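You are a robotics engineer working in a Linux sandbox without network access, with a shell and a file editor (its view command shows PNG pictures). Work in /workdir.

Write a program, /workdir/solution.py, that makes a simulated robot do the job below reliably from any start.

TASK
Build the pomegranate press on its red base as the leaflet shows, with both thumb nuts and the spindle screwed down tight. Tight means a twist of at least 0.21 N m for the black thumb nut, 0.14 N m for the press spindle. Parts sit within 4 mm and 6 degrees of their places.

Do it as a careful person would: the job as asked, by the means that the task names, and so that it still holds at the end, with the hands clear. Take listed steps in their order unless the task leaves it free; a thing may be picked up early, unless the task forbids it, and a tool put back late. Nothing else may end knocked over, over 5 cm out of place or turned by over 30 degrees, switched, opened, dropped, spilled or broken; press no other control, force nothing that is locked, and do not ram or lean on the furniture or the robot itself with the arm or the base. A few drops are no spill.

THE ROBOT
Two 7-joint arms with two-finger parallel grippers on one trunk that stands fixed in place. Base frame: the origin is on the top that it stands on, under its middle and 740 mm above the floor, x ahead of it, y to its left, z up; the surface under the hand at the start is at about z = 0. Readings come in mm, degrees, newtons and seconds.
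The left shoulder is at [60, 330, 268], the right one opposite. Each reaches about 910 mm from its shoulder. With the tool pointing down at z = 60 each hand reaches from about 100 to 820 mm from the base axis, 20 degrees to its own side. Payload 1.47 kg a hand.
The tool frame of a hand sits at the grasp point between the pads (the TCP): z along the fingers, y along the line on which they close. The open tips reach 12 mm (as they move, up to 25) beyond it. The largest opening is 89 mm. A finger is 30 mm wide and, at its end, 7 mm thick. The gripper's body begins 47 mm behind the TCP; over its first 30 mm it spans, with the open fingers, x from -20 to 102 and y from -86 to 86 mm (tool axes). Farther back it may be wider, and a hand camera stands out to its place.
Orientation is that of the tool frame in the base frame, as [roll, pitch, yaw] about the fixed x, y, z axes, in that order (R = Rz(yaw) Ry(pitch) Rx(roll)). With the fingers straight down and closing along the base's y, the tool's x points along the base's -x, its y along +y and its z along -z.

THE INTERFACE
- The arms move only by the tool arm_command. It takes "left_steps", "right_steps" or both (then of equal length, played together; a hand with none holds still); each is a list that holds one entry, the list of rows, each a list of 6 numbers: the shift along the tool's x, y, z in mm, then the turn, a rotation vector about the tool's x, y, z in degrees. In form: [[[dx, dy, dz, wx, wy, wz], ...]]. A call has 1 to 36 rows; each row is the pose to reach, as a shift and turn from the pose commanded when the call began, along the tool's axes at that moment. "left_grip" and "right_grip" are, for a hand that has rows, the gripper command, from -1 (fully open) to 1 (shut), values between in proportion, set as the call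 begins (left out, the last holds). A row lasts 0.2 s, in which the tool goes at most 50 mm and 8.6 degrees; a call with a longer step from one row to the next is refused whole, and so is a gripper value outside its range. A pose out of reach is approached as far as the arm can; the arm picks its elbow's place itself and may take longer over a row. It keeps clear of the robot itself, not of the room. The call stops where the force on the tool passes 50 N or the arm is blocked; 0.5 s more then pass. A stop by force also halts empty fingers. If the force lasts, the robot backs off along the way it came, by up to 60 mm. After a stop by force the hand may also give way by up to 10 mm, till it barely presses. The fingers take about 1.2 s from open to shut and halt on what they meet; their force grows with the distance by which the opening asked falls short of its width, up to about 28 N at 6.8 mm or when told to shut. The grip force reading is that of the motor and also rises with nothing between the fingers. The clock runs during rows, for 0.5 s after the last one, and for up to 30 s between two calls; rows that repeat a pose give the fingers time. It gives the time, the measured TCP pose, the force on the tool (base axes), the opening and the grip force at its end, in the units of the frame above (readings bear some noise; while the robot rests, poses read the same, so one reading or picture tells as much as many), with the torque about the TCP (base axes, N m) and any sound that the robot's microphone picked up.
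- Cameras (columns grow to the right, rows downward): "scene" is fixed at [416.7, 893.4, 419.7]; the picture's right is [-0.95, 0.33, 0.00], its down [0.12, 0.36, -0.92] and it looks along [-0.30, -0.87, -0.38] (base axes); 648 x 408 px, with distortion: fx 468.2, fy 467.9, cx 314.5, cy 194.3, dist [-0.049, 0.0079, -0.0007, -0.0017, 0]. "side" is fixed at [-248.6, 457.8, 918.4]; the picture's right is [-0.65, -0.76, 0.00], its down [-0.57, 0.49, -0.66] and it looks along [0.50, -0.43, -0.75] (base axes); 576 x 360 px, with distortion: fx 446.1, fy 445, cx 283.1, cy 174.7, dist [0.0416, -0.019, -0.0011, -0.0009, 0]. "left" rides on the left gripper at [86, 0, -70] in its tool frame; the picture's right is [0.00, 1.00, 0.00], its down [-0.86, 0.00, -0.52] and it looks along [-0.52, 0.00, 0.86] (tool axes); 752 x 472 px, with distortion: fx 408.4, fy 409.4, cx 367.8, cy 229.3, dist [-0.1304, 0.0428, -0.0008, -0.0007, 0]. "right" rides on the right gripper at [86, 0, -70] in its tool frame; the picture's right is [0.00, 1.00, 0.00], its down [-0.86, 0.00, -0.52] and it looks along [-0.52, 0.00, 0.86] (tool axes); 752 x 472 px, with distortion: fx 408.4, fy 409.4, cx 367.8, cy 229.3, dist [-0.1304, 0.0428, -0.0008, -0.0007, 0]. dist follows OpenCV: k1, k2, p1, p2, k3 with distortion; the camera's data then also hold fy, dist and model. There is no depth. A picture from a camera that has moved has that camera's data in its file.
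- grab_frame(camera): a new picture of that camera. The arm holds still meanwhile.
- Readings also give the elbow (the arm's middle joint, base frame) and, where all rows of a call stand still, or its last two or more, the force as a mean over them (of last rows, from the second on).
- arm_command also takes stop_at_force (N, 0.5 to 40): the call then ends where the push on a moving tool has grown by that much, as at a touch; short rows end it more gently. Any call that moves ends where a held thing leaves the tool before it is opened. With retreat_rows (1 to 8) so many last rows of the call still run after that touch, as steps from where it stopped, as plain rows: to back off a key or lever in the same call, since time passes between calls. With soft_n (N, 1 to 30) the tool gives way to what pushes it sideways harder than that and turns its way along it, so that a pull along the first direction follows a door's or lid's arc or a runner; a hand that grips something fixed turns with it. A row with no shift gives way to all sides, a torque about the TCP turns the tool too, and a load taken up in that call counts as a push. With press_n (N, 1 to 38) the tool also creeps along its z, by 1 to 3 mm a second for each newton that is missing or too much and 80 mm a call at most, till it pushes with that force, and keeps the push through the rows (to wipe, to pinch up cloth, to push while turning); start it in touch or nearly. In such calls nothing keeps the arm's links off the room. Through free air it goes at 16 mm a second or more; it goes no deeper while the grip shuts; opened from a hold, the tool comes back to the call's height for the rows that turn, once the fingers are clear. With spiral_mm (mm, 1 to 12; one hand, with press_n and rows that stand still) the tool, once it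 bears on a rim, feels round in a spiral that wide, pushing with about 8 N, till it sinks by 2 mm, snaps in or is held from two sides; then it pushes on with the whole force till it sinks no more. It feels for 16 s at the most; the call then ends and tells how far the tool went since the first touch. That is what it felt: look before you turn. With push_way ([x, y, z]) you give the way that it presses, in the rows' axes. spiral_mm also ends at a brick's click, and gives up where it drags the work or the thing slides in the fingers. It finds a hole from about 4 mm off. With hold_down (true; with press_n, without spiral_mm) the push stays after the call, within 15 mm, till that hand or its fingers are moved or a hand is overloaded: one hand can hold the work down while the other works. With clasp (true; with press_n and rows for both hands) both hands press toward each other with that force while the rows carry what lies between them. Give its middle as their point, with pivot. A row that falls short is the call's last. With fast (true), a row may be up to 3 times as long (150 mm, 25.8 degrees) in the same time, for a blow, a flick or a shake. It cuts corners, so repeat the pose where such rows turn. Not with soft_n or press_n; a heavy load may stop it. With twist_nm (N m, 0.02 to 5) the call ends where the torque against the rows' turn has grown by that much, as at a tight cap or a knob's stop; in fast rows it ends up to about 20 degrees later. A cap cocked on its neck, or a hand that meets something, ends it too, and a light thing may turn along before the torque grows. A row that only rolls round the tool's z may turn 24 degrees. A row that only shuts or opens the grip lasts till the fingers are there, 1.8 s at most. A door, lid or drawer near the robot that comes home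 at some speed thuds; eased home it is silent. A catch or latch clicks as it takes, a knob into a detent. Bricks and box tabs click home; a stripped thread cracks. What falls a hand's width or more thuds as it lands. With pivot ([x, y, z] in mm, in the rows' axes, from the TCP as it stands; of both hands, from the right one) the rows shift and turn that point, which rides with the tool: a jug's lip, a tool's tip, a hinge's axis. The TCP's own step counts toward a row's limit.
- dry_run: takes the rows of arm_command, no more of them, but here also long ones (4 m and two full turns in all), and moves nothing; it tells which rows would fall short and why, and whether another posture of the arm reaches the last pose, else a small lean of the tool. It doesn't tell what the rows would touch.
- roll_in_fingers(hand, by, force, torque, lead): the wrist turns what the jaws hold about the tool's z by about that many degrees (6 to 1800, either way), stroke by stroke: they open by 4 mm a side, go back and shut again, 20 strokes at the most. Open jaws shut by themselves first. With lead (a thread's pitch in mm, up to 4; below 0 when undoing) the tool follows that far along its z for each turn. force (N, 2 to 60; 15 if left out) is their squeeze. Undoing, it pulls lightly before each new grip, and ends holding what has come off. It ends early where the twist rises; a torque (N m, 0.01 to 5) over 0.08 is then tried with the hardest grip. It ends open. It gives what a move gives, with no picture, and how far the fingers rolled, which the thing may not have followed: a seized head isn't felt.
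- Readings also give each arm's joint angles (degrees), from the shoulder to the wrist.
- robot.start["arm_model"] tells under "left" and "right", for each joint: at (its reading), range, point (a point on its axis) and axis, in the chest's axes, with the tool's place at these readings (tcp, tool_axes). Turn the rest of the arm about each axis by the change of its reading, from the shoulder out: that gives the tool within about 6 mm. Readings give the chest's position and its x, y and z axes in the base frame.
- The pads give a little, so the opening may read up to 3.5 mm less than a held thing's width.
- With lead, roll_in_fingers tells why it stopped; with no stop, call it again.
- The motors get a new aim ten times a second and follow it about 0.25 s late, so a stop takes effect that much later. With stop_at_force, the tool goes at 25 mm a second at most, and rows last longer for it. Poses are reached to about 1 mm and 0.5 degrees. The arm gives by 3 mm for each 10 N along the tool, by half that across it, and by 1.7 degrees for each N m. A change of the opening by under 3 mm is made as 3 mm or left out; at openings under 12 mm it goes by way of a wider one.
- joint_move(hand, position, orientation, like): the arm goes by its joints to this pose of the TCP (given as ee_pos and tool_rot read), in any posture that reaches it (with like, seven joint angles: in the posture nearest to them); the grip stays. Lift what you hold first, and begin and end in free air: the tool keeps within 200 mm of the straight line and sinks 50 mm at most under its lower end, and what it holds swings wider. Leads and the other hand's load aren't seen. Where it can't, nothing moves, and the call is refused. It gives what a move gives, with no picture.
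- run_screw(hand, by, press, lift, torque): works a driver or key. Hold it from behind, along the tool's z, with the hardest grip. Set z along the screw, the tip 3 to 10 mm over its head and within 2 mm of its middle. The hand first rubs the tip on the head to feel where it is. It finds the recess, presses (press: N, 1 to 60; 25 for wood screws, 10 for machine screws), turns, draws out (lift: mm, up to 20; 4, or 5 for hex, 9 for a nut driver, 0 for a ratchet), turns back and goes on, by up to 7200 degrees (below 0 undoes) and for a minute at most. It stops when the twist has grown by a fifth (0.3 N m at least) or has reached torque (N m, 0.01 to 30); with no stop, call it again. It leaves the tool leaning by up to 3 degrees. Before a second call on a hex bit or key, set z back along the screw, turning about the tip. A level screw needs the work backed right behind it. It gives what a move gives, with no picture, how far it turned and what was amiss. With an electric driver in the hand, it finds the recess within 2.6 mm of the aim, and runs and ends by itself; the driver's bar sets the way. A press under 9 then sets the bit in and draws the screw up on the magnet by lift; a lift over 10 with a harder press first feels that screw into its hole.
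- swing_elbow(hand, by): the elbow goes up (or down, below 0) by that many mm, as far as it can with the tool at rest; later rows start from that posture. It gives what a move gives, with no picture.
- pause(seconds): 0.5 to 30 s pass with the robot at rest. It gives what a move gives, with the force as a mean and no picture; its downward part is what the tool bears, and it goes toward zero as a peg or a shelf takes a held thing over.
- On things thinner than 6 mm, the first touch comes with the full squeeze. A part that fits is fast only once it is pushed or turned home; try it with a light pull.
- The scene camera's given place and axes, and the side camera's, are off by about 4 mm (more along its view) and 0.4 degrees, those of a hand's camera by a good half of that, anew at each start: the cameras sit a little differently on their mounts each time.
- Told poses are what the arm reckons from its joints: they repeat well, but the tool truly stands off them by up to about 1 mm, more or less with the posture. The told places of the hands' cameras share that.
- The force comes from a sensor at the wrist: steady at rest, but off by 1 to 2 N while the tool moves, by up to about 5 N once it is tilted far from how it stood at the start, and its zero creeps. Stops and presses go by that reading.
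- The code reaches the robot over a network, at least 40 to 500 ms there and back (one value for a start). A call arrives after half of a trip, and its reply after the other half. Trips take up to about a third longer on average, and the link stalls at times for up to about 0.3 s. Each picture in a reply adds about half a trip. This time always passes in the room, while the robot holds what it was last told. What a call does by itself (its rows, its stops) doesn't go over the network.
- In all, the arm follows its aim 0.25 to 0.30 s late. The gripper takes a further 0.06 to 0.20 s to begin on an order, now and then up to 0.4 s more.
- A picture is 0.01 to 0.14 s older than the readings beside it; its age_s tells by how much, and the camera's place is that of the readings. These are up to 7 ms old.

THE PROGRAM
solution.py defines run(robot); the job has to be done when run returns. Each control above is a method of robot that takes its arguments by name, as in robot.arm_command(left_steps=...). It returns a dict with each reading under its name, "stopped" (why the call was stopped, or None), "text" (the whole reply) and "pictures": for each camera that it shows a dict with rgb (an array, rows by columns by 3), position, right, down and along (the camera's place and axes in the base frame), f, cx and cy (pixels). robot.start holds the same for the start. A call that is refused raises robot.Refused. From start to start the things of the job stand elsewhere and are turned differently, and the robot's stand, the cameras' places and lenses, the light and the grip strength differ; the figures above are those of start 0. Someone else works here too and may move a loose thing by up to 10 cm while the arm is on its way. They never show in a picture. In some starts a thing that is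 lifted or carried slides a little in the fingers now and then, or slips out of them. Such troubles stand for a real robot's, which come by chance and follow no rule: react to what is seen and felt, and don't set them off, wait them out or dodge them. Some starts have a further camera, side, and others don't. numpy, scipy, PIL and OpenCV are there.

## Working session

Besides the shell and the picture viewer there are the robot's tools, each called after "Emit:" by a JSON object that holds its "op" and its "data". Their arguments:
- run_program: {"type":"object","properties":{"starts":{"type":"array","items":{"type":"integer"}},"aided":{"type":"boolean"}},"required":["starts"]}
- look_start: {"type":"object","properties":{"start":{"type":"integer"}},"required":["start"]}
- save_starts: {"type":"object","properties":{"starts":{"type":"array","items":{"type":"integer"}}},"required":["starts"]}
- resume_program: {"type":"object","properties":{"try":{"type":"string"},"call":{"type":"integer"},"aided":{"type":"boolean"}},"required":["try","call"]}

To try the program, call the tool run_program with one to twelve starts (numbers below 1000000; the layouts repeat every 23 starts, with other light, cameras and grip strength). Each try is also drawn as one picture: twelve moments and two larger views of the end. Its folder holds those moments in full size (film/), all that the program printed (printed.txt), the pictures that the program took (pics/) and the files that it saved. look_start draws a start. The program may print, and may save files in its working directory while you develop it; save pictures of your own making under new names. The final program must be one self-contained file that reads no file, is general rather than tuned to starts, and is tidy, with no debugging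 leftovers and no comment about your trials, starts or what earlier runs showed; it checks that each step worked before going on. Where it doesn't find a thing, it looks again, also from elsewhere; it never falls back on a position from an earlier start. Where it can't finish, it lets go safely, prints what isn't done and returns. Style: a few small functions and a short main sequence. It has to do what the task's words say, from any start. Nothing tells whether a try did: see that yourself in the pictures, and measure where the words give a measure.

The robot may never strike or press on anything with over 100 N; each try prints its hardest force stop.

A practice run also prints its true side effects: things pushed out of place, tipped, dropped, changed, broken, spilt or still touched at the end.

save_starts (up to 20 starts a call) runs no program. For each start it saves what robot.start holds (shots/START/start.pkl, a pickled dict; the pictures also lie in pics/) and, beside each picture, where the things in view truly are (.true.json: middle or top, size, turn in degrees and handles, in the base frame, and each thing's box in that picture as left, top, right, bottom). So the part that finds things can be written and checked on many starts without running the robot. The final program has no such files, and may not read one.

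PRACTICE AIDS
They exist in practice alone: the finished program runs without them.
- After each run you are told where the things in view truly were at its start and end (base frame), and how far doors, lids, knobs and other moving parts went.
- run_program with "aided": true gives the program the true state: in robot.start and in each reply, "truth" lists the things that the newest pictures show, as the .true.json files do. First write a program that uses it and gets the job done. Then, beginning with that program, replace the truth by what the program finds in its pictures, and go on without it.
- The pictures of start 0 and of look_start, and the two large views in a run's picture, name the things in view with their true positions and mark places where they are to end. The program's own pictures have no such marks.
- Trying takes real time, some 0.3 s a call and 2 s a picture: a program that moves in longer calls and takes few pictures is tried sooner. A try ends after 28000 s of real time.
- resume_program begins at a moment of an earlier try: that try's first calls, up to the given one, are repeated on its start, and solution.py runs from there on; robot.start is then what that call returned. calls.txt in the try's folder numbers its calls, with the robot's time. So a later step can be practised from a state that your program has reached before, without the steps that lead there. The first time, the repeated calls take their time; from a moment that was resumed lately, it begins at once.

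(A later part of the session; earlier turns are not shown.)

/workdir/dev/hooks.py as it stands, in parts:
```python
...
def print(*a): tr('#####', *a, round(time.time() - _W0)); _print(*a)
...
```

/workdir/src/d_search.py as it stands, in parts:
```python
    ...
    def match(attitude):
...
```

Emit:
{"op": "run_program", "data": {"starts": [0,4,11,13], "aided": true}}

```text
start 0: the program ran to its end; ended at 724 s after 306 calls; force stops 0; side effects: none; picture: runs/031_start0/film.png
truly, at the start (base frame, mm): red press base middle [236.0, 93.0, 97.0], turned -89.0 degrees; steel juice beaker middle [129.0, -240.0, 26.0], turned -178.0 degrees; black spacer middle [403.0, -221.0, 42.0], turned 173.0 degrees; brass spacer middle [390.0, -326.0, 48.0], turned 173.0 degrees; black spacer middle [396.0, -274.0, 42.0], turned 173.0 degrees; brass spacer middle [383.0, -379.0, 48.0], turned 173.0 degrees; funnel bridge middle [242.0, 378.0, 18.0], turned 21.0 degrees; white drip spout middle [301.0, -229.0, 34.0], turned 173.0 degrees; seed basket middle [125.0, 38.0, 25.0], turned -168.0 degrees; wooden plunger middle [118.0, 176.0, 17.0], turned -153.0 degrees; red crossbar middle [273.0, 298.0, 21.0], turned 21.0 degrees; black thumb nut middle [362.0, 210.0, 9.0], turned 151.0 degrees; black thumb nut middle [361.0, 15.0, 9.0], turned 180.0 degrees; press spindle middle [287.0, -343.0, 46.0], turned -97.0 degrees; leaflet middle [519.0, 84.0, 133.0], turned -87.0 degrees; bar rest middle [257.0, 340.0, 7.0], turned 21.0 degrees
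truly, at the end (base frame, mm): red press base middle [236.0, 93.0, 97.0], turned -89.0 degrees; steel juice beaker middle [129.0, -240.0, 26.0], turned -178.0 degrees; black spacer middle [326.0, -87.0, 33.0], turned -127.0 degrees; brass spacer middle [390.0, -326.0, 48.0], turned 173.0 degrees; black spacer middle [396.0, -274.0, 42.0], turned 173.0 degrees; brass spacer middle [383.0, -379.0, 48.0], turned 173.0 degrees; funnel bridge middle [242.0, 378.0, 18.0], turned 21.0 degrees; white drip spout middle [301.0, -229.0, 34.0], turned 173.0 degrees; seed basket middle [125.0, 38.0, 25.0], turned -168.0 degrees; wooden plunger middle [118.0, 176.0, 17.0], turned -153.0 degrees; red crossbar middle [273.0, 298.0, 21.0], turned 21.0 degrees; black thumb nut middle [-59.0, 107.0, 9.0], turned -90.0 degrees; black thumb nut middle [361.0, 15.0, 9.0], turned 180.0 degrees; press spindle middle [287.0, -343.0, 46.0], turned -97.0 degrees; press parts board middle [333.0, -293.0, 20.0], turned -97.0 degrees
black spacer: carrying it was stopped
black spacer ready
thumb nut: carrying it was stopped
thumb nut ready

start 4: the program ran to its end; ended at 915 s after 366 calls; force stops 0; side effects: none; picture: runs/031_start4/film.png
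truly, at the start (base frame, mm): red press base middle [242.0, 111.0, 97.0], turned -86.0 degrees; steel juice beaker middle [101.0, -116.0, 26.0], turned -165.0 degrees; black spacer middle [384.0, -210.0, 42.0], turned -173.0 degrees; brass spacer middle [396.0, -316.0, 48.0], turned -173.0 degrees; black spacer middle [390.0, -263.0, 42.0], turned -173.0 degrees; brass spacer middle [403.0, -368.0, 48.0], turned -173.0 degrees; funnel bridge middle [248.0, 393.0, 18.0], turned -1.0 degrees; white drip spout middle [287.0, -242.0, 34.0], turned -173.0 degrees; seed basket middle [99.0, 27.0, 25.0], turned -164.0 degrees; wooden plunger middle [97.0, 124.0, 17.0], turned 151.0 degrees; red crossbar middle [246.0, 308.0, 21.0], turned -1.0 degrees; black thumb nut middle [369.0, 215.0, 9.0], turned -167.0 degrees; black thumb nut middle [374.0, 65.0, 9.0], turned 153.0 degrees; press spindle middle [301.0, -356.0, 46.0], turned -83.0 degrees; leaflet middle [529.0, 89.0, 133.0], turned -90.0 degrees; steel mill crown middle [365.0, 500.0, 25.0], turned 180.0 degrees
truly, at the end (base frame, mm): red press base middle [242.0, 111.0, 97.0], turned -86.0 degrees; steel juice beaker middle [101.0, -116.0, 26.0], turned -165.0 degrees; black spacer middle [242.0, -80.0, 33.0], turned -108.0 degrees; brass spacer middle [396.0, -316.0, 48.0], turned -173.0 degrees; black spacer middle [390.0, -263.0, 42.0], turned -173.0 degrees; brass spacer middle [403.0, -368.0, 48.0], turned -173.0 degrees; funnel bridge middle [248.0, 393.0, 18.0], turned -1.0 degrees; white drip spout middle [287.0, -242.0, 34.0], turned -173.0 degrees; seed basket middle [99.0, 27.0, 25.0], turned -164.0 degrees; wooden plunger middle [97.0, 124.0, 17.0], turned 151.0 degrees; red crossbar middle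 [246.0, 308.0, 21.0], turned -1.0 degrees; black thumb nut middle [-109.0, 168.0, 9.0], turned -165.0 degrees; black thumb nut middle [374.0, 65.0, 9.0], turned 153.0 degrees; press spindle middle [301.0, -356.0, 46.0], turned -83.0 degrees; press parts board middle [334.0, -297.0, 20.0], turned -83.0 degrees
black spacer: carrying it was stopped
black spacer: it is not in the fingers
black spacer ready
thumb nut: carrying it was stopped
thumb nut ready

start 11: the program ran to its end; ended at 1522 s after 625 calls; force stops 0; side effects: none; picture: runs/031_start11/film.png
truly, at the start (base frame, mm): red press base middle [267.0, 111.0, 97.0], turned -89.0 degrees; steel juice beaker middle [29.0, -147.0, 26.0], turned -167.0 degrees; black spacer middle [412.0, -225.0, 42.0], turned 174.0 degrees; brass spacer middle [400.0, -331.0, 48.0], turned 174.0 degrees; black spacer middle [406.0, -278.0, 42.0], turned 174.0 degrees; brass spacer middle [394.0, -383.0, 48.0], turned 174.0 degrees; funnel bridge middle [308.0, 378.0, 18.0], turned 3.0 degrees; white drip spout middle [310.0, -234.0, 34.0], turned 174.0 degrees; seed basket middle [219.0, -51.0, 25.0], turned -147.0 degrees; wooden plunger middle [145.0, 131.0, 17.0], turned -166.0 degrees; red crossbar middle [313.0, 293.0, 21.0], turned 3.0 degrees; black thumb nut middle [378.0, 221.0, 9.0], turned -154.0 degrees; black thumb nut middle [381.0, 55.0, 9.0], turned 153.0 degrees; press spindle middle [298.0, -349.0, 46.0], turned -96.0 degrees; leaflet middle [524.0, 66.0, 133.0], turned -89.0 degrees; bar rest middle [311.0, 338.0, 7.0], turned 3.0 degrees
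truly, at the end (base frame, mm): red press base middle [267.0, 111.0, 97.0], turned -89.0 degrees; steel juice beaker middle [29.0, -147.0, 26.0], turned -167.0 degrees; black spacer middle [321.0, -81.0, 33.0], turned -159.0 degrees; brass spacer middle [400.0, -331.0, 48.0], turned 174.0 degrees; black spacer middle [406.0, -278.0, 42.0], turned 174.0 degrees; brass spacer middle [394.0, -383.0, 48.0], turned 174.0 degrees; funnel bridge middle [308.0, 378.0, 18.0], turned 3.0 degrees; white drip spout middle [310.0, -234.0, 34.0], turned 174.0 degrees; seed basket middle [219.0, -51.0, 25.0], turned -147.0 degrees; wooden plunger middle [145.0, 131.0, 17.0], turned -166.0 degrees; red crossbar middle [313.0, 293.0, 21.0], turned 3.0 degrees; black thumb nut middle [-58.0, 127.0, 9.0], turned -167.0 degrees; black thumb nut middle [381.0, 55.0, 9.0], turned 153.0 degrees; press spindle middle [298.0, -349.0, 46.0], turned -96.0 degrees; press parts board middle [343.0, -298.0, 20.0], turned -96.0 degrees
black spacer: carrying it was stopped
black spacer: something is in the way over the press
black spacer: carrying it was stopped
black spacer: something is in the way over the press
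black spacer: carrying it was stopped
black spacer ready
thumb nut: carrying it was stopped
thumb nut ready

start 13: the program ran to its end; ended at 674 s after 295 calls; force stops 0; side effects: pressed on counter with the arm or base; picture: runs/031_start13/film.png
truly, at the start (base frame, mm): red press base middle [253.0, 86.0, 97.0], turned -91.0 degrees; steel juice beaker middle [62.0, -222.0, 26.0], turned -154.0 degrees; black spacer middle [360.0, -207.0, 42.0], turned 179.0 degrees; brass spacer middle [359.0, -313.0, 48.0], turned 179.0 degrees; black spacer middle [360.0, -260.0, 42.0], turned 179.0 degrees; brass spacer middle [359.0, -366.0, 48.0], turned 179.0 degrees; funnel bridge middle [326.0, 374.0, 18.0], turned 0.0 degrees; white drip spout middle [260.0, -226.0, 34.0], turned 179.0 degrees; seed basket middle [116.0, 0.0, 25.0], turned -162.0 degrees; wooden plunger middle [164.0, 248.0, 17.0], turned 161.0 degrees; red crossbar middle [326.0, 289.0, 21.0], turned 0.0 degrees; black thumb nut middle [362.0, 201.0, 9.0], turned -175.0 degrees; black thumb nut middle [399.0, 149.0, 9.0], turned -162.0 degrees; press spindle middle [259.0, -341.0, 46.0], turned -91.0 degrees; leaflet middle [532.0, 45.0, 133.0], turned -90.0 degrees; steel mill crown middle [365.0, 500.0, 25.0], turned 180.0 degrees
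truly, at the end (base frame, mm): red press base middle [253.0, 86.0, 97.0], turned -91.0 degrees; steel juice beaker middle [62.0, -222.0, 26.0], turned -154.0 degrees; black spacer middle [201.0, -81.0, 33.0], turned 138.0 degrees; brass spacer middle [359.0, -313.0, 48.0], turned 179.0 degrees; black spacer middle [360.0, -260.0, 42.0], turned 179.0 degrees; brass spacer middle [359.0, -366.0, 48.0], turned 179.0 degrees; funnel bridge middle [326.0, 374.0, 18.0], turned 0.0 degrees; white drip spout middle [260.0, -226.0, 34.0], turned 179.0 degrees; seed basket middle [116.0, 0.0, 25.0], turned -162.0 degrees; wooden plunger middle [164.0, 248.0, 17.0], turned 161.0 degrees; red crossbar middle [326.0, 289.0, 21.0], turned 0.0 degrees; black thumb nut middle [-23.0, 170.0, 9.0], turned 105.0 degrees; black thumb nut middle [399.0, 149.0, 9.0], turned -162.0 degrees; press spindle middle [259.0, -341.0, 46.0], turned -91.0 degrees; press parts board middle [300.0, -286.0, 20.0], turned -91.0 degrees
black spacer: carrying it was stopped
black spacer ready
thumb nut: carrying it was stopped
thumb nut ready
```

```bash
cd /workdir; grep -E '#####|^==|stopped|OUT OF' runs/031_start13/trace.txt | cut -c1-250 | sed 's/ M \[[^]]*\]//'; echo; grep -vE '^  look|^    fit' runs/031_start13/trace.txt | sed 's/ M \[[^]]*\]//; s/ w [0-9.]*//' | cut -c1-150 | awk '/ r \[/' | sed -n '1,62p'
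```

```text
==  black spacer right grasp yaw 110 lean 38 goal yaw 140
  swing<lift t=122.6 r [ -45.4 -133.6  291.3] -140.2 w 20.3 F [0.4, 0.3, -0.1] [42, -97, 38, 145, 39, 108, 24] stopped in row 5 (right hand): the arm was blocked (upper arm on something outside); the commanded pose is now the mea
##### DROP black spacer [  -8.4 -102.    20.7]
##### black spacer: carrying it was stopped 225
==  black spacer right grasp yaw 0 lean 40 goal yaw -109 RIGHTING from [ -45.5 -111.7   11.3] tilt 90 hand 50 -> [200. -80.   5.] tilt 0 hand 40 pad [-8.  0. 38.]
  run<fit_part t=317.3 r [217.6 -87.1  49.2] 160.1 w 20.3 F [0.7, 0.0, 1.8] [124, -72, -99, 147, -44, 63, 92] stopped in row 1 (right hand): the force on the tool changed by as much as was asked; the commanded pose now lies on t
==  black spacer right grasp yaw -10 lean 38 goal yaw -100 STRAY from [200.3 -81.3  33.3] tilt 0 hand 38 -> [255.1 163.5  20. ] tilt 0 hand 38 pad [ 0.  0. 54.]
##### black spacer ready 594
  put_back<_run t=417.3 r [208.5 -84.6  65.9] 150.3 w 21.3 F [0.0, 0.1, 1.1] [32, -3, 5, 155, 44, 55, 32] stopped in row 2 (right hand): the force on the tool changed by as much as was asked; the commanded pose now lies on the r
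==  thumb nut left grasp yaw -20 lean 0 goal yaw 20
##### DROP thumb nut [-27.  176.1  21.1]
##### thumb nut: carrying it was stopped 665
==  thumb nut left grasp yaw -120 lean 6 goal yaw 130 STRAY from [-22.7 168.5   8.8] tilt 0 hand 6 -> [254.9 164.3 186. ] tilt 0 hand 6 pad [ 0.  0. 14.]
##### thumb nut ready 869
  put_back<_run t=668.5 l [-23.6 168.   28.5] 59.8 w 28.9 F [0.5, 0.3, 0.6] [114, -28, 5, 181, 4, 33, -4] stopped in row 2 (left hand): the force on the tool changed by as much as was asked; the commanded pose now lies on the row'

  jump<use t=1.1 r [432.7 -12.4 289. ] -0.1 F [0.6, -0.1, -0.3] [30, 2, 11, 104, 0, 73, -139] 
  joints jump<use t=6.4 r [ 399.8 -520.1  329.6] 60.0 F [0.6, 0.4, 0.1] [-29, -18, 0, 118, 0, 79, 91] 
  joints jump<survey t=29.0 r [219.6   0.3 299.5] 150.0 F [0.0, 0.3, 0.0] [75, -17, 3, 124, -23, 82, 114] 
  joints jump<survey t=35.1 r [ -20.3 -160.1  299.6] -10.1 F [0.5, 0.2, 0.2] [81, -70, 0, 156, 25, 94, -87] 
  joints jump<survey t=41.0 r [410.9 -13.7 299.7] 130.1 F [0.3, 0.4, 0.1] [53, 2, 0, 105, -24, 80, 109] 
  jump<survey t=41.9 r [420.3  -0.4 299.5] 130.0 F [-0.1, 0.0, 0.1] [53, 5, 1, 101, -24, 81, 109] 
  jump<survey t=43.9 r [410.6 -13.8 299.8] 130.1 F [0.7, 0.3, 0.0] [53, 2, 1, 105, -25, 80, 109] 
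  joints jump<survey t=46.0 r [ 229.7 -200.4  299.7] 150.1 F [0.5, -0.1, 0.2] [62, -59, 3, 152, -23, 89, 94] 
  joints jump<survey t=49.0 r [ 380.5 -300.2  299.9] 89.8 F [0.5, 0.7, 0.7] [20, -25, 1, 131, -22, 85, 116] 
  joints jump<look_at_press t=85.8 r [253.6  86.1 300.3] -0.6 F [0.4, 0.4, 0.3] [56, -1, 5, 106, 7, 79, -120] 
  joints jump<take t=89.2 r [ 357.8 -197.7  295. ] -70.1 F [0.3, 0.2, 0.4] [49, -20, 0, 130, -33, 90, -56] 
  grip<take t=90.9 r [ 357.9 -197.5  295.1] -70.1 F [0.2, 0.4, 0.5] [49, -20, 0, 130, -33, 90, -56] 
  take<run t=97.7 r [ 357.6 -197.7  140.8] -70.1 F [0.5, 0.7, 0.6] [47, -8, -1, 144, -37, 67, -42] 
  take<run t=101.2 r [ 357.7 -198.   102.8] -70.0 F [0.7, 0.1, 0.5] [46, -3, -1, 146, -40, 61, -38] 
  take<run t=104.3 r [ 357.1 -198.6   74.3] -70.1 F [0.5, 0.1, 0.4] [45, 2, -1, 147, -42, 57, -34] 
  take<run t=106.5 r [ 357.2 -198.4   74.7] -70.1 F [0.5, 0.1, 0.4] [45, 2, -1, 147, -42, 57, -34] 
  grip<take t=107.9 r [ 357.3 -198.2   74.7] -70.0 F [0.4, 0.4, 0.7] [45, 2, -1, 146, -42, 58, -35] 
  lift<lift t=109.4 r [ 356.8 -197.6  109.9] -70.0 F [0.4, 0.3, 0.0] [46, -3, 0, 146, -39, 63, -39] 
  lift<lift t=111.0 r [ 356.9 -197.8  139.6] -70.0 F [0.1, 0.6, 0.0] [46, -8, 0, 145, -37, 67, -42] 
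  lift<lift t=112.7 r [ 357.1 -198.3  295.9] -70.0 F [0.2, 0.3, 0.0] [49, -20, -1, 130, -33, 90, -56] 
  swing<lift t=117.0 r [ 358.1 -197.9  295.8] -69.7 F [0.1, 0.3, -0.1] [48, -32, -20, 134, -10, 77, -76] 
  swing<lift t=120.9 r [ -47.6 -135.3  290.4] -139.8 F [0.3, 0.1, -0.1] [38, -82, 36, 142, 39, 113, 21] 
  swing<lift t=122.6 r [ -45.4 -133.6  291.3] -140.2 F [0.4, 0.3, -0.1] [42, -97, 38, 145, 39, 108, 24] stopped in row 5 (right hand): the arm was blo
  lift<run t=126.0 r [ -45.7 -133.4   66.1] -140.3 F [0.2, 0.1, 0.0] [109, -38, 31, 178, 2, 36, 93] 
  grip<lift t=127.8 r [ -45.6 -133.4   66. ] -140.3 F [0.2, 0.2, 0.1] [109, -38, 31, 179, 2, 36, 93] 
  lift<run t=129.8 r [ -45.5 -134.   289.8] -140.3 F [-0.4, 0.1, 0.0] [110, -58, 17, 150, -2, 83, 81] 
  grip<lift t=132.1 r [ -45.7 -133.9  289.8] -140.3 F [-0.3, 0.1, -0.1] [110, -58, 17, 150, -2, 83, 81] 
  grip<release t=133.9 r [ -45.4 -134.2  290.7] -140.3 F [0.0, 0.2, -0.3] [110, -58, 17, 150, -2, 83, 81] 
  grip<release t=135.5 r [ -45.4 -134.2  290.7] -140.3 F [0.0, 0.2, -0.4] [110, -58, 17, 150, -2, 83, 81] 
  joints jump<use t=139.2 r [ 400.  -520.3  329.9] 59.8 F [0.3, 0.1, 0.2] [-29, -18, 0, 118, 0, 79, 91] 
  joints jump<survey t=163.0 r [219.4   0.5 299.6] 149.9 F [-0.2, 0.4, 0.2] [75, -17, 3, 124, -23, 82, 114] 
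  joints jump<survey t=169.0 r [ -19.9 -159.7  300. ] -9.9 F [0.3, 0.3, 0.4] [81, -70, 0, 155, 25, 94, -87] 
  joints jump<survey t=174.9 r [411.  -13.6 299.8] 129.9 F [0.1, 0.4, 0.3] [52, 2, 1, 105, -24, 80, 110] 
  jump<survey t=175.8 r [420.2  -0.1 300.3] 130.0 F [0.1, 0.6, 0.4] [52, 5, 1, 101, -24, 81, 109] 
  jump<survey t=177.8 r [410.9 -13.3 299.4] 130.0 F [0.2, 0.7, 0.4] [52, 2, 2, 105, -24, 80, 110] 
  joints jump<survey t=179.9 r [ 229.5 -200.   300.2] 149.8 F [-0.1, 0.7, 0.7] [62, -59, 3, 152, -23, 89, 94] 
  joints jump<survey t=182.9 r [ 380.2 -300.4  299.8] 90.1 F [0.0, 0.4, 0.5] [20, -26, 1, 131, -22, 84, 116] 
  joints jump<look_round t=218.8 r [-101.  -139.7  300.2] 30.2 F [0.0, 0.3, 0.4] [128, -46, 1, 143, 1, 84, -81] 
  joints jump<look_round t=222.2 r [ -40.1 -174.7  299.6] 90.0 F [0.0, 0.1, 0.4] [122, -61, 0, 149, 0, 92, -148] 
  joints jump<look_at_press t=255.8 r [253.   86.8 299.9] -0.9 F [0.1, 0.5, 0.5] [63, -1, -1, 106, 7, 79, -119] 
  joints jump<take t=263.5 r [ -54.5 -125.3  289.3] -122.9 F [0.4, 0.0, 0.2] [162, -53, 5, 158, -43, 93, 112] 
  grip<take t=265.2 r [ -54.5 -125.3  289.3] -122.9 F [0.3, 0.0, 0.1] [162, -53, 5, 158, -43, 93, 112] 
  take<run t=273.9 r [ -54.  -125.4   87.3] -122.9 F [0.0, 0.0, 0.5] [145, -23, 15, 174, -54, 56, 144] 
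  take<run t=277.1 r [ -55.5 -125.    56.5] -123.0 F [0.3, 0.3, 0.4] [141, -12, 17, 172, -62, 53, 155] 
  take<run t=280.2 r [ -55.7 -125.8   27.1] -123.0 F [0.3, 0.2, 0.8] [139, -2, 18, 170, -71, 52, 165] 
  take<run t=282.4 r [ -55.  -124.7   28.4] -123.1 F [0.1, 0.2, 0.5] [139, -2, 18, 170, -71, 52, 164] 
  grip<take t=283.6 r [ -55.1 -124.8   28.4] -123.0 F [-0.2, 0.1, 0.8] [139, -2, 18, 170, -71, 52, 165] 
  lift<lift t=285.1 r [ -54.7 -126.3   62.5] -122.8 F [0.3, 0.3, -0.5] [144, -14, 15, 173, -61, 54, 153] 
  lift<lift t=287.2 r [ -54.5 -125.1   92.9] -122.9 F [0.2, 0.7, 0.0] [146, -25, 15, 174, -53, 57, 143] 
  lift<lift t=289.0 r [ -53.3 -126.1  290.4] -123.0 F [0.0, 0.4, 0.1] [154, -54, 11, 159, -39, 89, 108] 
  swing<carry t=293.0 r [ -54.3 -125.7  290.4] -123.0 F [0.0, 0.7, 0.1] [152, -55, -21, 145, -17, 88, 83] 
  swing<carry t=297.2 r [217.2 -87.3 289.4] 159.9 F [0.0, 0.1, 0.1] [119, -56, -40, 137, -32, 91, 113] 
  swing<carry t=299.0 r [217.  -86.5 289.9] 160.0 F [0.3, 0.3, 0.1] [121, -72, -61, 133, -17, 88, 103] 
  align<align t=310.5 r [216.6 -88.   63.3] 160.0 F [0.1, 0.5, 0.4] [123, -73, -96, 147, -43, 65, 92] 
  align<align t=313.3 r [217.  -86.8  64.6] 160.1 F [0.6, 0.1, 0.1] [123, -73, -96, 147, -43, 65, 92] 
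  align<align t=316.0 r [217.1 -86.8  57.6] 160.0 F [0.4, 0.2, -0.1] [123, -73, -97, 147, -44, 64, 92] 
  run<fit_part t=317.3 r [217.6 -87.1  49.2] 160.1 F [0.7, 0.0, 1.8] [124, -72, -99, 147, -44, 63, 92] stopped in row 1 (right hand): the force on the
  grip<release t=318.5 r [217.6 -87.1  49.1] 160.1 F [0.6, 0.2, 0.8] [124, -72, -99, 147, -44, 63, 92] 
  release<run t=319.8 r [217.5 -87.2  79.1] 160.0 F [0.0, -0.1, 0.2] [122, -72, -93, 147, -40, 66, 92] 
  release<run t=321.8 r [216.9 -86.7 289.9] 160.0 F [0.2, 0.0, 0.3] [121, -71, -61, 133, -17, 88, 103] 
  grip<release t=323.5 r [217.  -86.7 289.9] 160.1 F [0.5, 0.1, 0.6] [121, -71, -61, 133, -17, 88, 102] 
  joints jump<look_round t=328.5 r [130.5 -81.1 299.5] -0.0 F [0.3, 0.5, 0.4] [74, -44, 0, 142, 0, 82, -106] 
```

View /workdir/runs/031_start13/film.png

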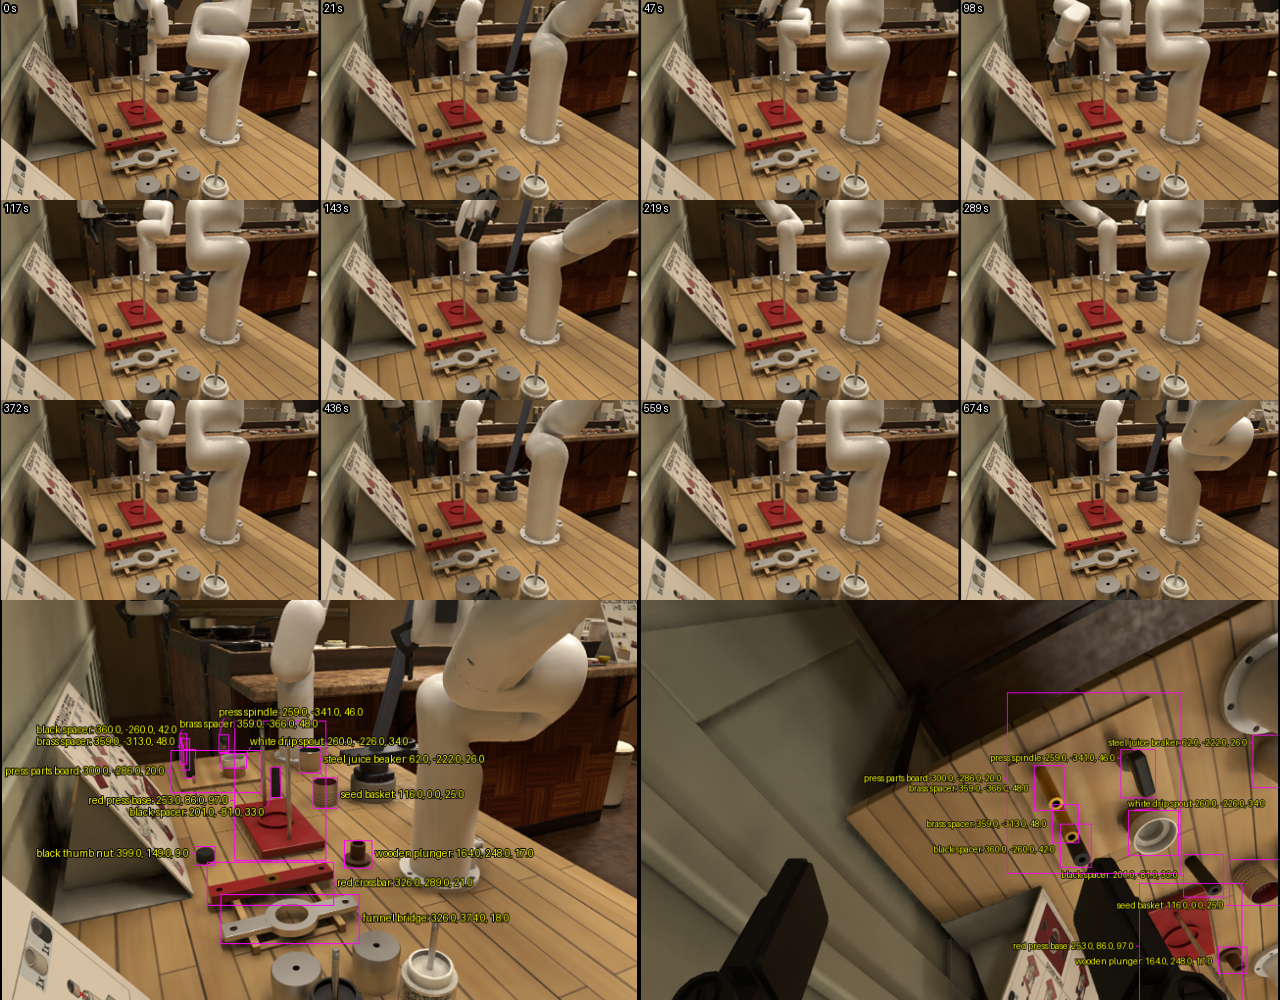

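```bash
cd /workdir && python3 - <<'EOF'
import glob,re,collections
rows=[]
for f in sorted(glob.glob('runs/0[23]*/trace.txt')):
    for l in open(f):
        m=re.match(r'\s+(.*?) t=([\d.]+) ([rl]) (\[.*?\]) .*\[(-?\d+), (-?\d+), (-?\d+), (-?\d+), (-?\d+), (-?\d+), (-?\d+)\](.*)',l)
        if m and m[3]=='r': rows.append((int(m[6]),f.split('/')[1],m[1],m[2],m[4],m.groups()[4:11],m[12][:80]))
        if 'on something outside' in l: print('OUTSIDE',f.split('/')[1],l[:260].strip())
seen=set()
for r in sorted(rows)[:400]:
    if (r[1]) not in seen: seen.add(r[1]); print(r)
print(len(rows))
EOF
```

```text
OUTSIDE 027_start10 take<run t=279.2 r [ 39.8 -95.1 199.2] -45.5 w 71.9 F [0.4, 0.5, 0.4] M [-0.08, 0.01, 0.09] [97, -94, -50, 181, -23, 62, -42] stopped in row 3 (right hand): the arm was blocked (forearm on something outside); the commanded pose is now the measured one
OUTSIDE 031_start11 swing<lift t=131.0 r [ -48.3 -189.1  289.5] -139.9 w 20.9 F [-1.0, 0.1, -1.6] M [0.04, -0.19, -0.04] [60, -97, 34, 148, 30, 108, 35] stopped in row 5 (right hand): the arm was blocked (upper arm on something outside); the commanded pose is now the measured o
OUTSIDE 031_start11 swing<carry t=523.1 r [ 171.  -181.   290.5] -59.3 w 20.5 F [-1.4, 2.0, -0.5] M [-0.26, -0.18, -0.01] [94, -102, -40, 157, -23, 92, -37] stopped in row 7 (right hand): the arm was blocked (upper arm on something outside); the commanded pose is now the measur
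OUTSIDE 031_start11 align<align t=730.3 r [329.8 -96.8 154.2] -59.0 w 20.5 F [-2.4, 3.1, -0.5] M [-0.29, -0.17, -0.01] [104, -91, -87, 144, -46, 64, -62] stopped in row 5 (right hand): the arm was blocked (forearm on something outside); the commanded pose is now the measured on
OUTSIDE 031_start11 swing<carry t=935.4 r [ 169.2 -179.2  287.1] -59.2 w 20.5 F [-1.1, 1.6, 0.0] M [-0.25, -0.15, 0.02] [96, -103, -40, 157, -24, 93, -35] stopped in row 7 (right hand): the arm was blocked (forearm on something outside); the commanded pose is now the measured o
OUTSIDE 031_start13 swing<lift t=122.6 r [ -45.4 -133.6  291.3] -140.2 w 20.3 F [0.4, 0.3, -0.1] M [-0.05, 0.07, 0.0] [42, -97, 38, 145, 39, 108, 24] stopped in row 5 (right hand): the arm was blocked (upper arm on something outside); the commanded pose is now the measured one
OUTSIDE 031_start4 swing<lift t=134.2 r [ -70.2 -128.5  288.9] -119.9 w 20.3 F [-0.2, 0.0, -0.1] M [-0.02, -0.03, 0.0] [43, -97, 37, 146, 44, 108, 6] stopped in row 4 (right hand): the arm was blocked (upper arm on something outside); the commanded pose is now the measured one
(-103, '031_start11', 'swing<carry', '935.4', '[ 169.2 -179.2  287.1]', ('96', '-103', '-40', '157', '-24', '93', '-35'), ' stopped in row 7 (right hand): the arm was blocked (forearm on something outsid')
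(-97, '031_start13', 'swing<lift', '122.6', '[ -45.4 -133.6  291.3]', ('42', '-97', '38', '145', '39', '108', '24'), ' stopped in row 5 (right hand): the arm was blocked (upper arm on something outs')
(-97, '031_start4', 'swing<lift', '134.2', '[ -70.2 -128.5  288.9]', ('43', '-97', '37', '146', '44', '108', '6'), ' stopped in row 4 (right hand): the arm was blocked (upper arm on something outs')
(-96, '026_start9', 'align<run', '496.0', '[ 174.7 -114.5   39.1]', ('138', '-96', '-94', '139', '-57', '99', '82'), ' ')
(-94, '027_start10', 'release<put_back', '281.2', '[ 39.9 -95.  228. ]', ('102', '-94', '-44', '177', '-19', '64', '-38'), ' ')
(-82, '031_start0', 'swing<carry', '323.1', '[330.7 -97.6 291.2]', ('106', '-82', '-66', '137', '-26', '70', '-58'), ' ')
(-74, '026_start2', 'joints jump<look_round', '427.3', '[ -40.  -250.5  300. ]', ('138', '-74', '2', '152', '1', '102', '-42'), ' ')
(-72, '025_start0', 'joints jump<_run', '505.4', '[ 200.1 -244.9  300. ]', ('68', '-72', '2', '155', '-23', '100', '95'), ' ')
(-72, '025_start11', 'joints jump<_run', '481.9', '[ 200.2 -244.6  299.9]', ('68', '-72', '2', '155', '-23', '99', '95'), ' ')
(-72, '025_start13', 'joints jump<_run', '465.9', '[ 199.8 -244.9  300.2]', ('68', '-72', '2', '155', '-23', '100', '95'), ' ')
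(-72, '025_start15', 'joints jump<_run', '519.7', '[ 198.8 -244.8  300.4]', ('68', '-72', '2', '155', '-23', '100', '95'), ' ')
(-72, '025_start17', 'joints jump<_run', '465.7', '[ 199.3 -244.7  299.9]', ('68', '-72', '2', '155', '-23', '100', '95'), ' ')
(-72, '025_start20', 'joints jump<_run', '522.8', '[ 199.4 -244.8  299.9]', ('68', '-72', '2', '155', '-23', '100', '95'), ' ')
(-72, '025_start4', 'joints jump<_run', '482.6', '[ 199.9 -245.   299.5]', ('67', '-72', '2', '155', '-23', '99', '95'), ' ')
(-72, '025_start6', 'joints jump<_run', '528.5', '[ 200.3 -244.7  299.2]', ('68', '-72', '2', '155', '-23', '100', '95'), ' ')
(-72, '025_start8', 'joints jump<_run', '478.8', '[ 200.3 -245.3  299.7]', ('68', '-72', '2', '155', '-23', '100', '95'), ' ')
(-72, '026_start0', 'joints jump<survey', '840.0', '[ 199.2 -244.7  300.8]', ('68', '-72', '2', '155', '-23', '100', '95'), ' ')
(-72, '027_start1', 'joints jump<survey', '1437.4', '[ 199.7 -244.8  300.6]', ('68', '-72', '2', '155', '-23', '100', '95'), ' ')
(-72, '027_start11', 'joints jump<survey', '2424.1', '[ 199.7 -245.3  300.1]', ('68', '-72', '2', '155', '-23', '100', '95'), ' ')
(-72, '027_start13', 'joints jump<survey', '1276.7', '[ 200.1 -244.5  299.7]', ('68', '-72', '2', '155', '-23', '100', '96'), ' ')
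(-72, '027_start20', 'joints jump<survey', '2420.7', '[ 199.8 -244.8  300. ]', ('68', '-72', '2', '155', '-23', '100', '95'), ' ')
(-72, '027_start6', 'joints jump<survey', '1328.2', '[ 199.7 -244.8  300.1]', ('68', '-72', '2', '155', '-23', '100', '95'), ' ')
(-72, '027_start7', 'joints jump<survey', '619.4', '[ 199.8 -244.5  300.1]', ('68', '-72', '2', '155', '-23', '100', '95'), ' ')
(-72, '027_start8', 'joints jump<survey', '1369.6', '[ 200.2 -244.5  300.5]', ('68', '-72', '2', '155', '-23', '100', '95'), ' ')
(-71, '025_start2', 'joints jump<_run', '552.7', '[ 200.5 -244.4  300. ]', ('68', '-71', '2', '155', '-23', '100', '95'), ' ')
(-71, '025_start22', 'joints jump<_run', '480.2', '[ 199.6 -244.4  300.4]', ('68', '-71', '2', '155', '-23', '100', '95'), ' ')
(-71, '026_start5', 'joints jump<survey', '560.2', '[ 199.9 -244.8  299.8]', ('68', '-71', '2', '155', '-23', '100', '95'), ' ')
(-71, '030_start8', 'joints jump<survey', '1708.5', '[ 198.7 -244.4  300. ]', ('68', '-71', '2', '155', '-23', '100', '95'), ' ')
(-69, '028_start9', 'swing<carry', '357.1', '[ 182.5 -119.6  289.8]', ('-7', '-69', '37', '142', '35', '101', '15'), ' ')
(-66, '027_start12', 'grip<release', '1068.2', '[ 172.6 -101.2  290.3]', ('60', '-66', '-31', '163', '23', '68', '-83'), ' ')
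(-61, '028_start14', 'swing<carry', '366.6', '[216.6 -54.  288.8]', ('-16', '-61', '48', '132', '41', '96', '58'), ' ')
(-59, '020_start1', 'joints jump<survey', '31.0', '[ 229.6 -200.3  299.5]', ('62', '-59', '2', '152', '-23', '89', '94'), ' ')
(-59, '020_start16', 'joints jump<survey', '35.4', '[ 230.  -200.4  299.7]', ('62', '-59', '2', '152', '-23', '89', '94'), ' ')
(-59, '020_start3', 'joints jump<survey', '28.6', '[ 229.8 -200.   300.3]', ('62', '-59', '2', '152', '-23', '89', '94'), ' ')
(-59, '020_start7', 'joints jump<survey', '31.7', '[ 230.4 -200.3  300.1]', ('62', '-59', '2', '151', '-23', '89', '94'), ' ')
(-59, '020_start9', 'joints jump<survey', '30.1', '[ 229.9 -200.2  300.2]', ('63', '-59', '2', '152', '-23', '89', '94'), ' ')
(-59, '021_start1', 'joints jump<survey', '32.2', '[ 230.3 -200.1  300.5]', ('62', '-59', '2', '151', '-23', '89', '94'), ' ')
(-59, '021_start16', 'joints jump<survey', '36.9', '[ 230.2 -200.3  299.9]', ('63', '-59', '2', '151', '-23', '89', '94'), ' ')
(-59, '021_start19', 'joints jump<survey', '29.7', '[ 230.3 -199.6  300.6]', ('63', '-59', '2', '151', '-23', '89', '95'), ' ')
(-59, '021_start21', 'joints jump<survey', '31.1', '[ 230.6 -200.2  300.2]', ('62', '-59', '2', '151', '-23', '89', '94'), ' ')
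(-59, '021_start3', 'joints jump<survey', '30.8', '[ 230.2 -199.7  300.3]', ('62', '-59', '2', '151', '-23', '89', '94'), ' ')
(-59, '021_start5', 'joints jump<survey', '35.1', '[ 230.1 -199.9  300.2]', ('63', '-59', '2', '151', '-23', '89', '94'), ' ')
(-59, '021_start7', 'joints jump<survey', '30.9', '[ 230.1 -200.   299.9]', ('63', '-59', '2', '151', '-23', '89', '94'), ' ')
(-59, '021_start9', 'joints jump<survey', '29.9', '[ 229.6 -200.2  299.9]', ('63', '-59', '2', '152', '-23', '89', '95'), ' ')
(-59, '022_start1', 'joints jump<survey', '31.3', '[ 230.4 -200.4  299.9]', ('63', '-59', '2', '152', '-23', '89', '94'), ' ')
(-59, '022_start12', 'joints jump<survey', '35.1', '[ 228.5 -199.3  299.3]', ('63', '-59', '2', '152', '-23', '89', '95'), ' ')
(-59, '022_start19', 'joints jump<survey', '31.1', '[ 230.  -199.8  299.8]', ('63', '-59', '2', '151', '-23', '89', '95'), ' ')
(-59, '022_start21', 'joints jump<survey', '31.7', '[ 229.9 -199.8  300.2]', ('62', '-59', '2', '151', '-23', '89', '94'), ' ')
(-59, '022_start3', 'joints jump<survey', '30.0', '[ 230.1 -199.6  300.4]', ('63', '-59', '2', '151', '-23', '89', '95'), ' ')
(-59, '022_start5', 'joints jump<survey', '35.2', '[ 229.9 -200.   300.4]', ('62', '-59', '2', '152', '-23', '89', '94'), ' ')
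(-59, '022_start9', 'joints jump<survey', '30.8', '[ 229.8 -199.7  300.4]', ('62', '-59', '2', '151', '-23', '89', '94'), ' ')
(-59, '025_start10', 'joints jump<survey', '31.1', '[ 230.5 -200.4  300.1]', ('63', '-59', '2', '152', '-23', '89', '95'), ' ')
(-59, '027_start18', 'joints jump<survey', '156.4', '[ 230.  -200.2  300. ]', ('63', '-59', '2', '152', '-23', '89', '94'), ' ')
(-59, '027_start3', 'joints jump<survey', '30.1', '[ 229.6 -200.2  299.9]', ('62', '-59', '2', '151', '-23', '89', '95'), ' ')
(-59, '027_start4', 'joints jump<survey', '1496.3', '[ 229.8 -200.1  300. ]', ('63', '-59', '2', '152', '-23', '89', '95'), ' ')
(-59, '028_start16', 'joints jump<survey', '36.9', '[ 229.5 -200.   299.8]', ('62', '-59', '2', '152', '-23', '89', '94'), ' ')
(-59, '028_start2', 'joints jump<survey', '281.4', '[ 230.3 -200.1  300.2]', ('62', '-59', '2', '152', '-23', '89', '94'), ' ')
(-59, '030_start11', 'joints jump<survey', '139.5', '[ 229.8 -200.5  300.4]', ('62', '-59', '2', '151', '-23', '89', '94'), ' ')
(-59, '030_start17', 'joints jump<survey', '137.4', '[ 230.3 -200.1  300.1]', ('63', '-59', '2', '152', '-23', '89', '94'), ' ')
(-59, '030_start19', 'joints jump<survey', '129.3', '[ 229.6 -200.   299.9]', ('62', '-59', '2', '152', '-23', '89', '94'), ' ')
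(-59, '030_start21', 'joints jump<survey', '1187.3', '[ 229.7 -200.   299.7]', ('63', '-59', '2', '152', '-23', '89', '94'), ' ')
(-59, '030_start3', 'joints jump<survey', '133.0', '[ 229.8 -200.2  299.7]', ('62', '-59', '2', '152', '-23', '89', '94'), ' ')
(-58, '020_start12', 'joints jump<survey', '35.1', '[ 230. -200.  300.]', ('62', '-58', '2', '151', '-23', '89', '94'), ' ')
(-58, '020_start5', 'joints jump<survey', '35.2', '[ 230.1 -199.5  300. ]', ('62', '-58', '2', '151', '-23', '89', '94'), ' ')
(-58, '022_start16', 'joints jump<survey', '36.3', '[ 230.1 -200.   300.6]', ('63', '-58', '2', '151', '-23', '89', '95'), ' ')
9334
```

```bash
cd /workdir && grep -vE '^  look|^    fit' runs/031_start11/trace.txt | sed 's/ M \[[^]]*\]//; s/ w [0-9.]*//; s/ F \[[^]]*\]//' | cut -c1-190 | grep -E '^==|#####|swing|align|put_back|lift<lift|joints jump<take' | sed -n '6,62p'; python3 - <<'EOF'
import glob,re,collections
import numpy as np
R=[]
for f in sorted(glob.glob('runs/025*/trace.txt')):
    stray=False
    for l in open(f):
        if l.startswith('=='): stray='STRAY' in l or 'RIGHT' in l
        m=re.match(r'\s+(.*?) t=([\d.]+) ([rl]) (\[.*?\]) .*\[(-?\d+), (-?\d+), (-?\d+), (-?\d+), (-?\d+), (-?\d+), (-?\d+)\](.*)',l)
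        if m and not stray and m[1].startswith('swing'): R.append((int(m[6]),int(m[7])))
R=np.array(R); print(len(R),np.percentile(abs(R[:,1]),[50,90,99,100]),np.percentile(R[:,0],[0,1,10,50]))
EOF
```

```text
  swing<lift t=124.0 r [ 408.5 -216.3  295.3] -69.8 [38, -23, -16, 127, -7, 75, -86] 
  swing<lift t=129.5 r [ -48.3 -189.9  288.4] -139.7 [56, -83, 29, 147, 31, 112, 32] 
  swing<lift t=131.0 r [ -48.3 -189.1  289.5] -139.9 [60, -97, 34, 148, 30, 108, 35] stopped in row 5 (right hand): the arm was blocked (upper arm on something outside); the commanded pose i
##### DROP black spacer [  -9.9 -156.6   20.7]
##### black spacer: carrying it was stopped 240
==  black spacer right grasp yaw 180 lean 60 goal yaw -151 RIGHTING from [ -35.  -187.4    9.6] tilt 90 hand 30 -> [320. -80.   5.] tilt 0 hand 60 pad [-8.  0. 38.]
  joints jump<take t=278.6 r [ -44.5 -195.9  289.6] 39.6 [162, -56, 3, 151, -23, 102, -58] 
  lift<lift t=300.7 r [ -44.2 -196.    66.2] 39.5 [150, -36, 11, 179, -24, 54, -44] 
  lift<lift t=302.1 r [ -44.4 -195.7   95.9] 39.5 [152, -44, 10, 178, -21, 64, -48] 
  lift<lift t=303.9 r [ -44.2 -196.5  290.7] 39.5 [154, -57, 8, 151, -20, 100, -63] 
  swing<carry t=307.4 r [ -45.1 -196.4  290.1] 39.6 [153, -67, -13, 151, -12, 96, -73] 
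  swing<carry t=312.6 r [330.7 -98.8 289.8] -59.9 [118, -53, -53, 127, -40, 91, -42] 
  swing<carry t=314.8 r [330.1 -98.9 289.8] -59.5 [107, -95, -70, 138, -30, 71, -56] 
  align<align t=321.0 r [327.4 -96.8 205.6] -58.8 [103, -97, -82, 142, -38, 68, -62] stopped in row 3 (right hand): the arm was blocked; the commanded pose is now the measured one
##### black spacer: something is in the way over the press 547
  put_back<fit_part t=325.0 r [328.1 -96.8 289.8] -58.9 [108, -94, -70, 138, -29, 71, -56] 
  swing<put_back t=327.3 r [328.8 -96.6 290.4] -59.1 [118, -52, -53, 127, -39, 91, -42] 
  swing<put_back t=332.2 r [ -44.3 -193.4  289.2] 39.3 [152, -68, -13, 151, -12, 95, -73] 
  swing<put_back t=333.6 r [ -43.9 -193.2  290.2] 39.2 [153, -57, 8, 151, -20, 99, -64] 
  put_back<fit_part t=342.6 r [ -44.6 -193.4   81.6] 39.2 [151, -41, 10, 179, -23, 59, -46] 
  put_back<fit_part t=345.7 r [ -44.9 -193.5   31.3] 39.3 [143, -24, 14, 179, -32, 42, -36] stopped in row 2 (right hand): the force on the tool changed by as much as was asked; the commande
  release<put_back t=348.0 r [ -44.9 -193.4   61.1] 39.3 [148, -35, 12, 180, -25, 52, -44] 
  release<put_back t=350.1 r [ -44.3 -193.5  290.8] 39.4 [153, -57, 8, 151, -20, 99, -64] 
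==  black spacer right grasp yaw 0 lean 50 goal yaw 29 RIGHTING from [ -34.8 -185.2    9.1] tilt 90 hand 40 -> [ 160. -160.    5.] tilt 0 hand 50 pad [12.  0. 38.]
  joints jump<take t=488.1 r [ -45.9 -194.9  290. ] 39.3 [169, -50, 4, 150, -27, 106, -50] 
  lift<lift t=510.2 r [ -46.9 -195.3   69.1] 39.1 [148, -25, 21, 174, -27, 58, -34] 
  lift<lift t=511.7 r [ -46.7 -195.3   98.3] 39.0 [150, -33, 20, 173, -23, 66, -40] 
  lift<lift t=513.6 r [ -47.2 -194.2  290. ] 39.0 [153, -51, 15, 151, -22, 101, -59] 
  swing<carry t=517.2 r [ -47.7 -194.7  290.5] 39.2 [152, -67, -12, 151, -11, 95, -73] 
  swing<carry t=521.2 r [ 171.8 -182.1  290.8] -59.6 [104, -72, -25, 148, -24, 101, -30] 
  swing<carry t=523.1 r [ 171.  -181.   290.5] -59.3 [94, -102, -40, 157, -23, 92, -37] stopped in row 7 (right hand): the arm was blocked (upper arm on something outside); the commanded pos
##### black spacer: carrying it was stopped 770
  put_back<fit_part t=524.0 r [ 169.9 -180.1  290.6] -58.6 [94, -101, -40, 157, -22, 92, -38] 
  swing<put_back t=525.6 r [ 170.8 -180.8  290.5] -59.2 [102, -71, -24, 149, -23, 100, -32] 
  swing<put_back t=529.4 r [ -47.1 -195.6  289.9] 39.4 [150, -66, -11, 151, -10, 95, -75] 
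  swing<put_back t=531.1 r [ -46.7 -194.9  290.8] 39.3 [149, -52, 18, 151, -21, 100, -62] 
  put_back<fit_part t=540.3 r [ -47.  -194.8   83.7] 38.9 [145, -30, 25, 174, -22, 61, -39] 
  put_back<fit_part t=543.3 r [ -46.8 -194.8   33.6] 38.8 [136, -14, 30, 173, -33, 49, -26] stopped in row 2 (right hand): the force on the tool changed by as much as was asked; the commande
  release<put_back t=545.8 r [ -47.2 -195.1   63.7] 38.9 [142, -25, 28, 174, -24, 56, -35] 
  release<put_back t=547.9 r [ -46.8 -195.9  289.9] 39.0 [148, -53, 18, 151, -21, 99, -62] 
==  black spacer right grasp yaw 180 lean 50 goal yaw -151 RIGHTING from [ -33.8 -184.4    8.6] tilt 90 hand 40 -> [320. -80.   5.] tilt 0 hand 50 pad [-12.   0.  38.]
  joints jump<take t=685.3 r [ -45.1 -193.6  290.1] 38.8 [169, -50, 3, 150, -27, 106, -50] 
  lift<lift t=707.5 r [ -46.  -194.8   68.5] 38.8 [148, -26, 21, 174, -26, 58, -34] 
  lift<lift t=709.0 r [ -46.5 -195.5   98.6] 38.8 [150, -34, 20, 173, -22, 66, -40] 
  lift<lift t=710.9 r [ -46.1 -195.3  289.3] 38.8 [152, -52, 15, 151, -22, 101, -59] 
  swing<carry t=714.6 r [ -46.6 -195.5  289.4] 38.8 [152, -67, -12, 151, -11, 95, -73] 
  swing<carry t=719.8 r [ 331.8 -101.2  290.2] -59.9 [118, -52, -53, 127, -39, 91, -42] 
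  swing<carry t=721.9 r [ 331.3 -101.2  290.2] -59.8 [108, -88, -66, 136, -31, 73, -53] 
  align<align t=730.3 r [329.8 -96.8 154.2] -59.0 [104, -91, -87, 144, -46, 64, -62] stopped in row 5 (right hand): the arm was blocked (forearm on something outside); the commanded pose is 
##### black spacer: something is in the way over the press 1032
  put_back<fit_part t=736.4 r [329.6 -97.1 290.3] -59.1 [109, -87, -66, 136, -31, 73, -54] 
  swing<put_back t=738.5 r [330.9 -97.3 290.7] -59.2 [118, -52, -53, 126, -39, 91, -43] 
  swing<put_back t=743.6 r [ -46.7 -194.4  290.2] 38.6 [152, -67, -13, 151, -12, 95, -72] 
  swing<put_back t=745.2 r [ -46.5 -194.1  290.7] 38.7 [152, -52, 15, 151, -22, 101, -60] 
  put_back<fit_part t=754.2 r [ -45.9 -194.    84.2] 38.6 [148, -30, 21, 174, -24, 62, -38] 
  put_back<fit_part t=757.3 r [ -46.2 -193.6   33.5] 38.7 [140, -14, 25, 174, -35, 49, -25] stopped in row 2 (right hand): the force on the tool changed by as much as was asked; the commande
  release<put_back t=759.8 r [ -46.2 -193.6   63.1] 38.7 [145, -24, 24, 174, -27, 56, -34] Traceback (most recent call last):
  File "<stdin>", line 10, in <module>
IndexError: too many indices for array: array is 1-dimensional, but 2 were indexed
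```

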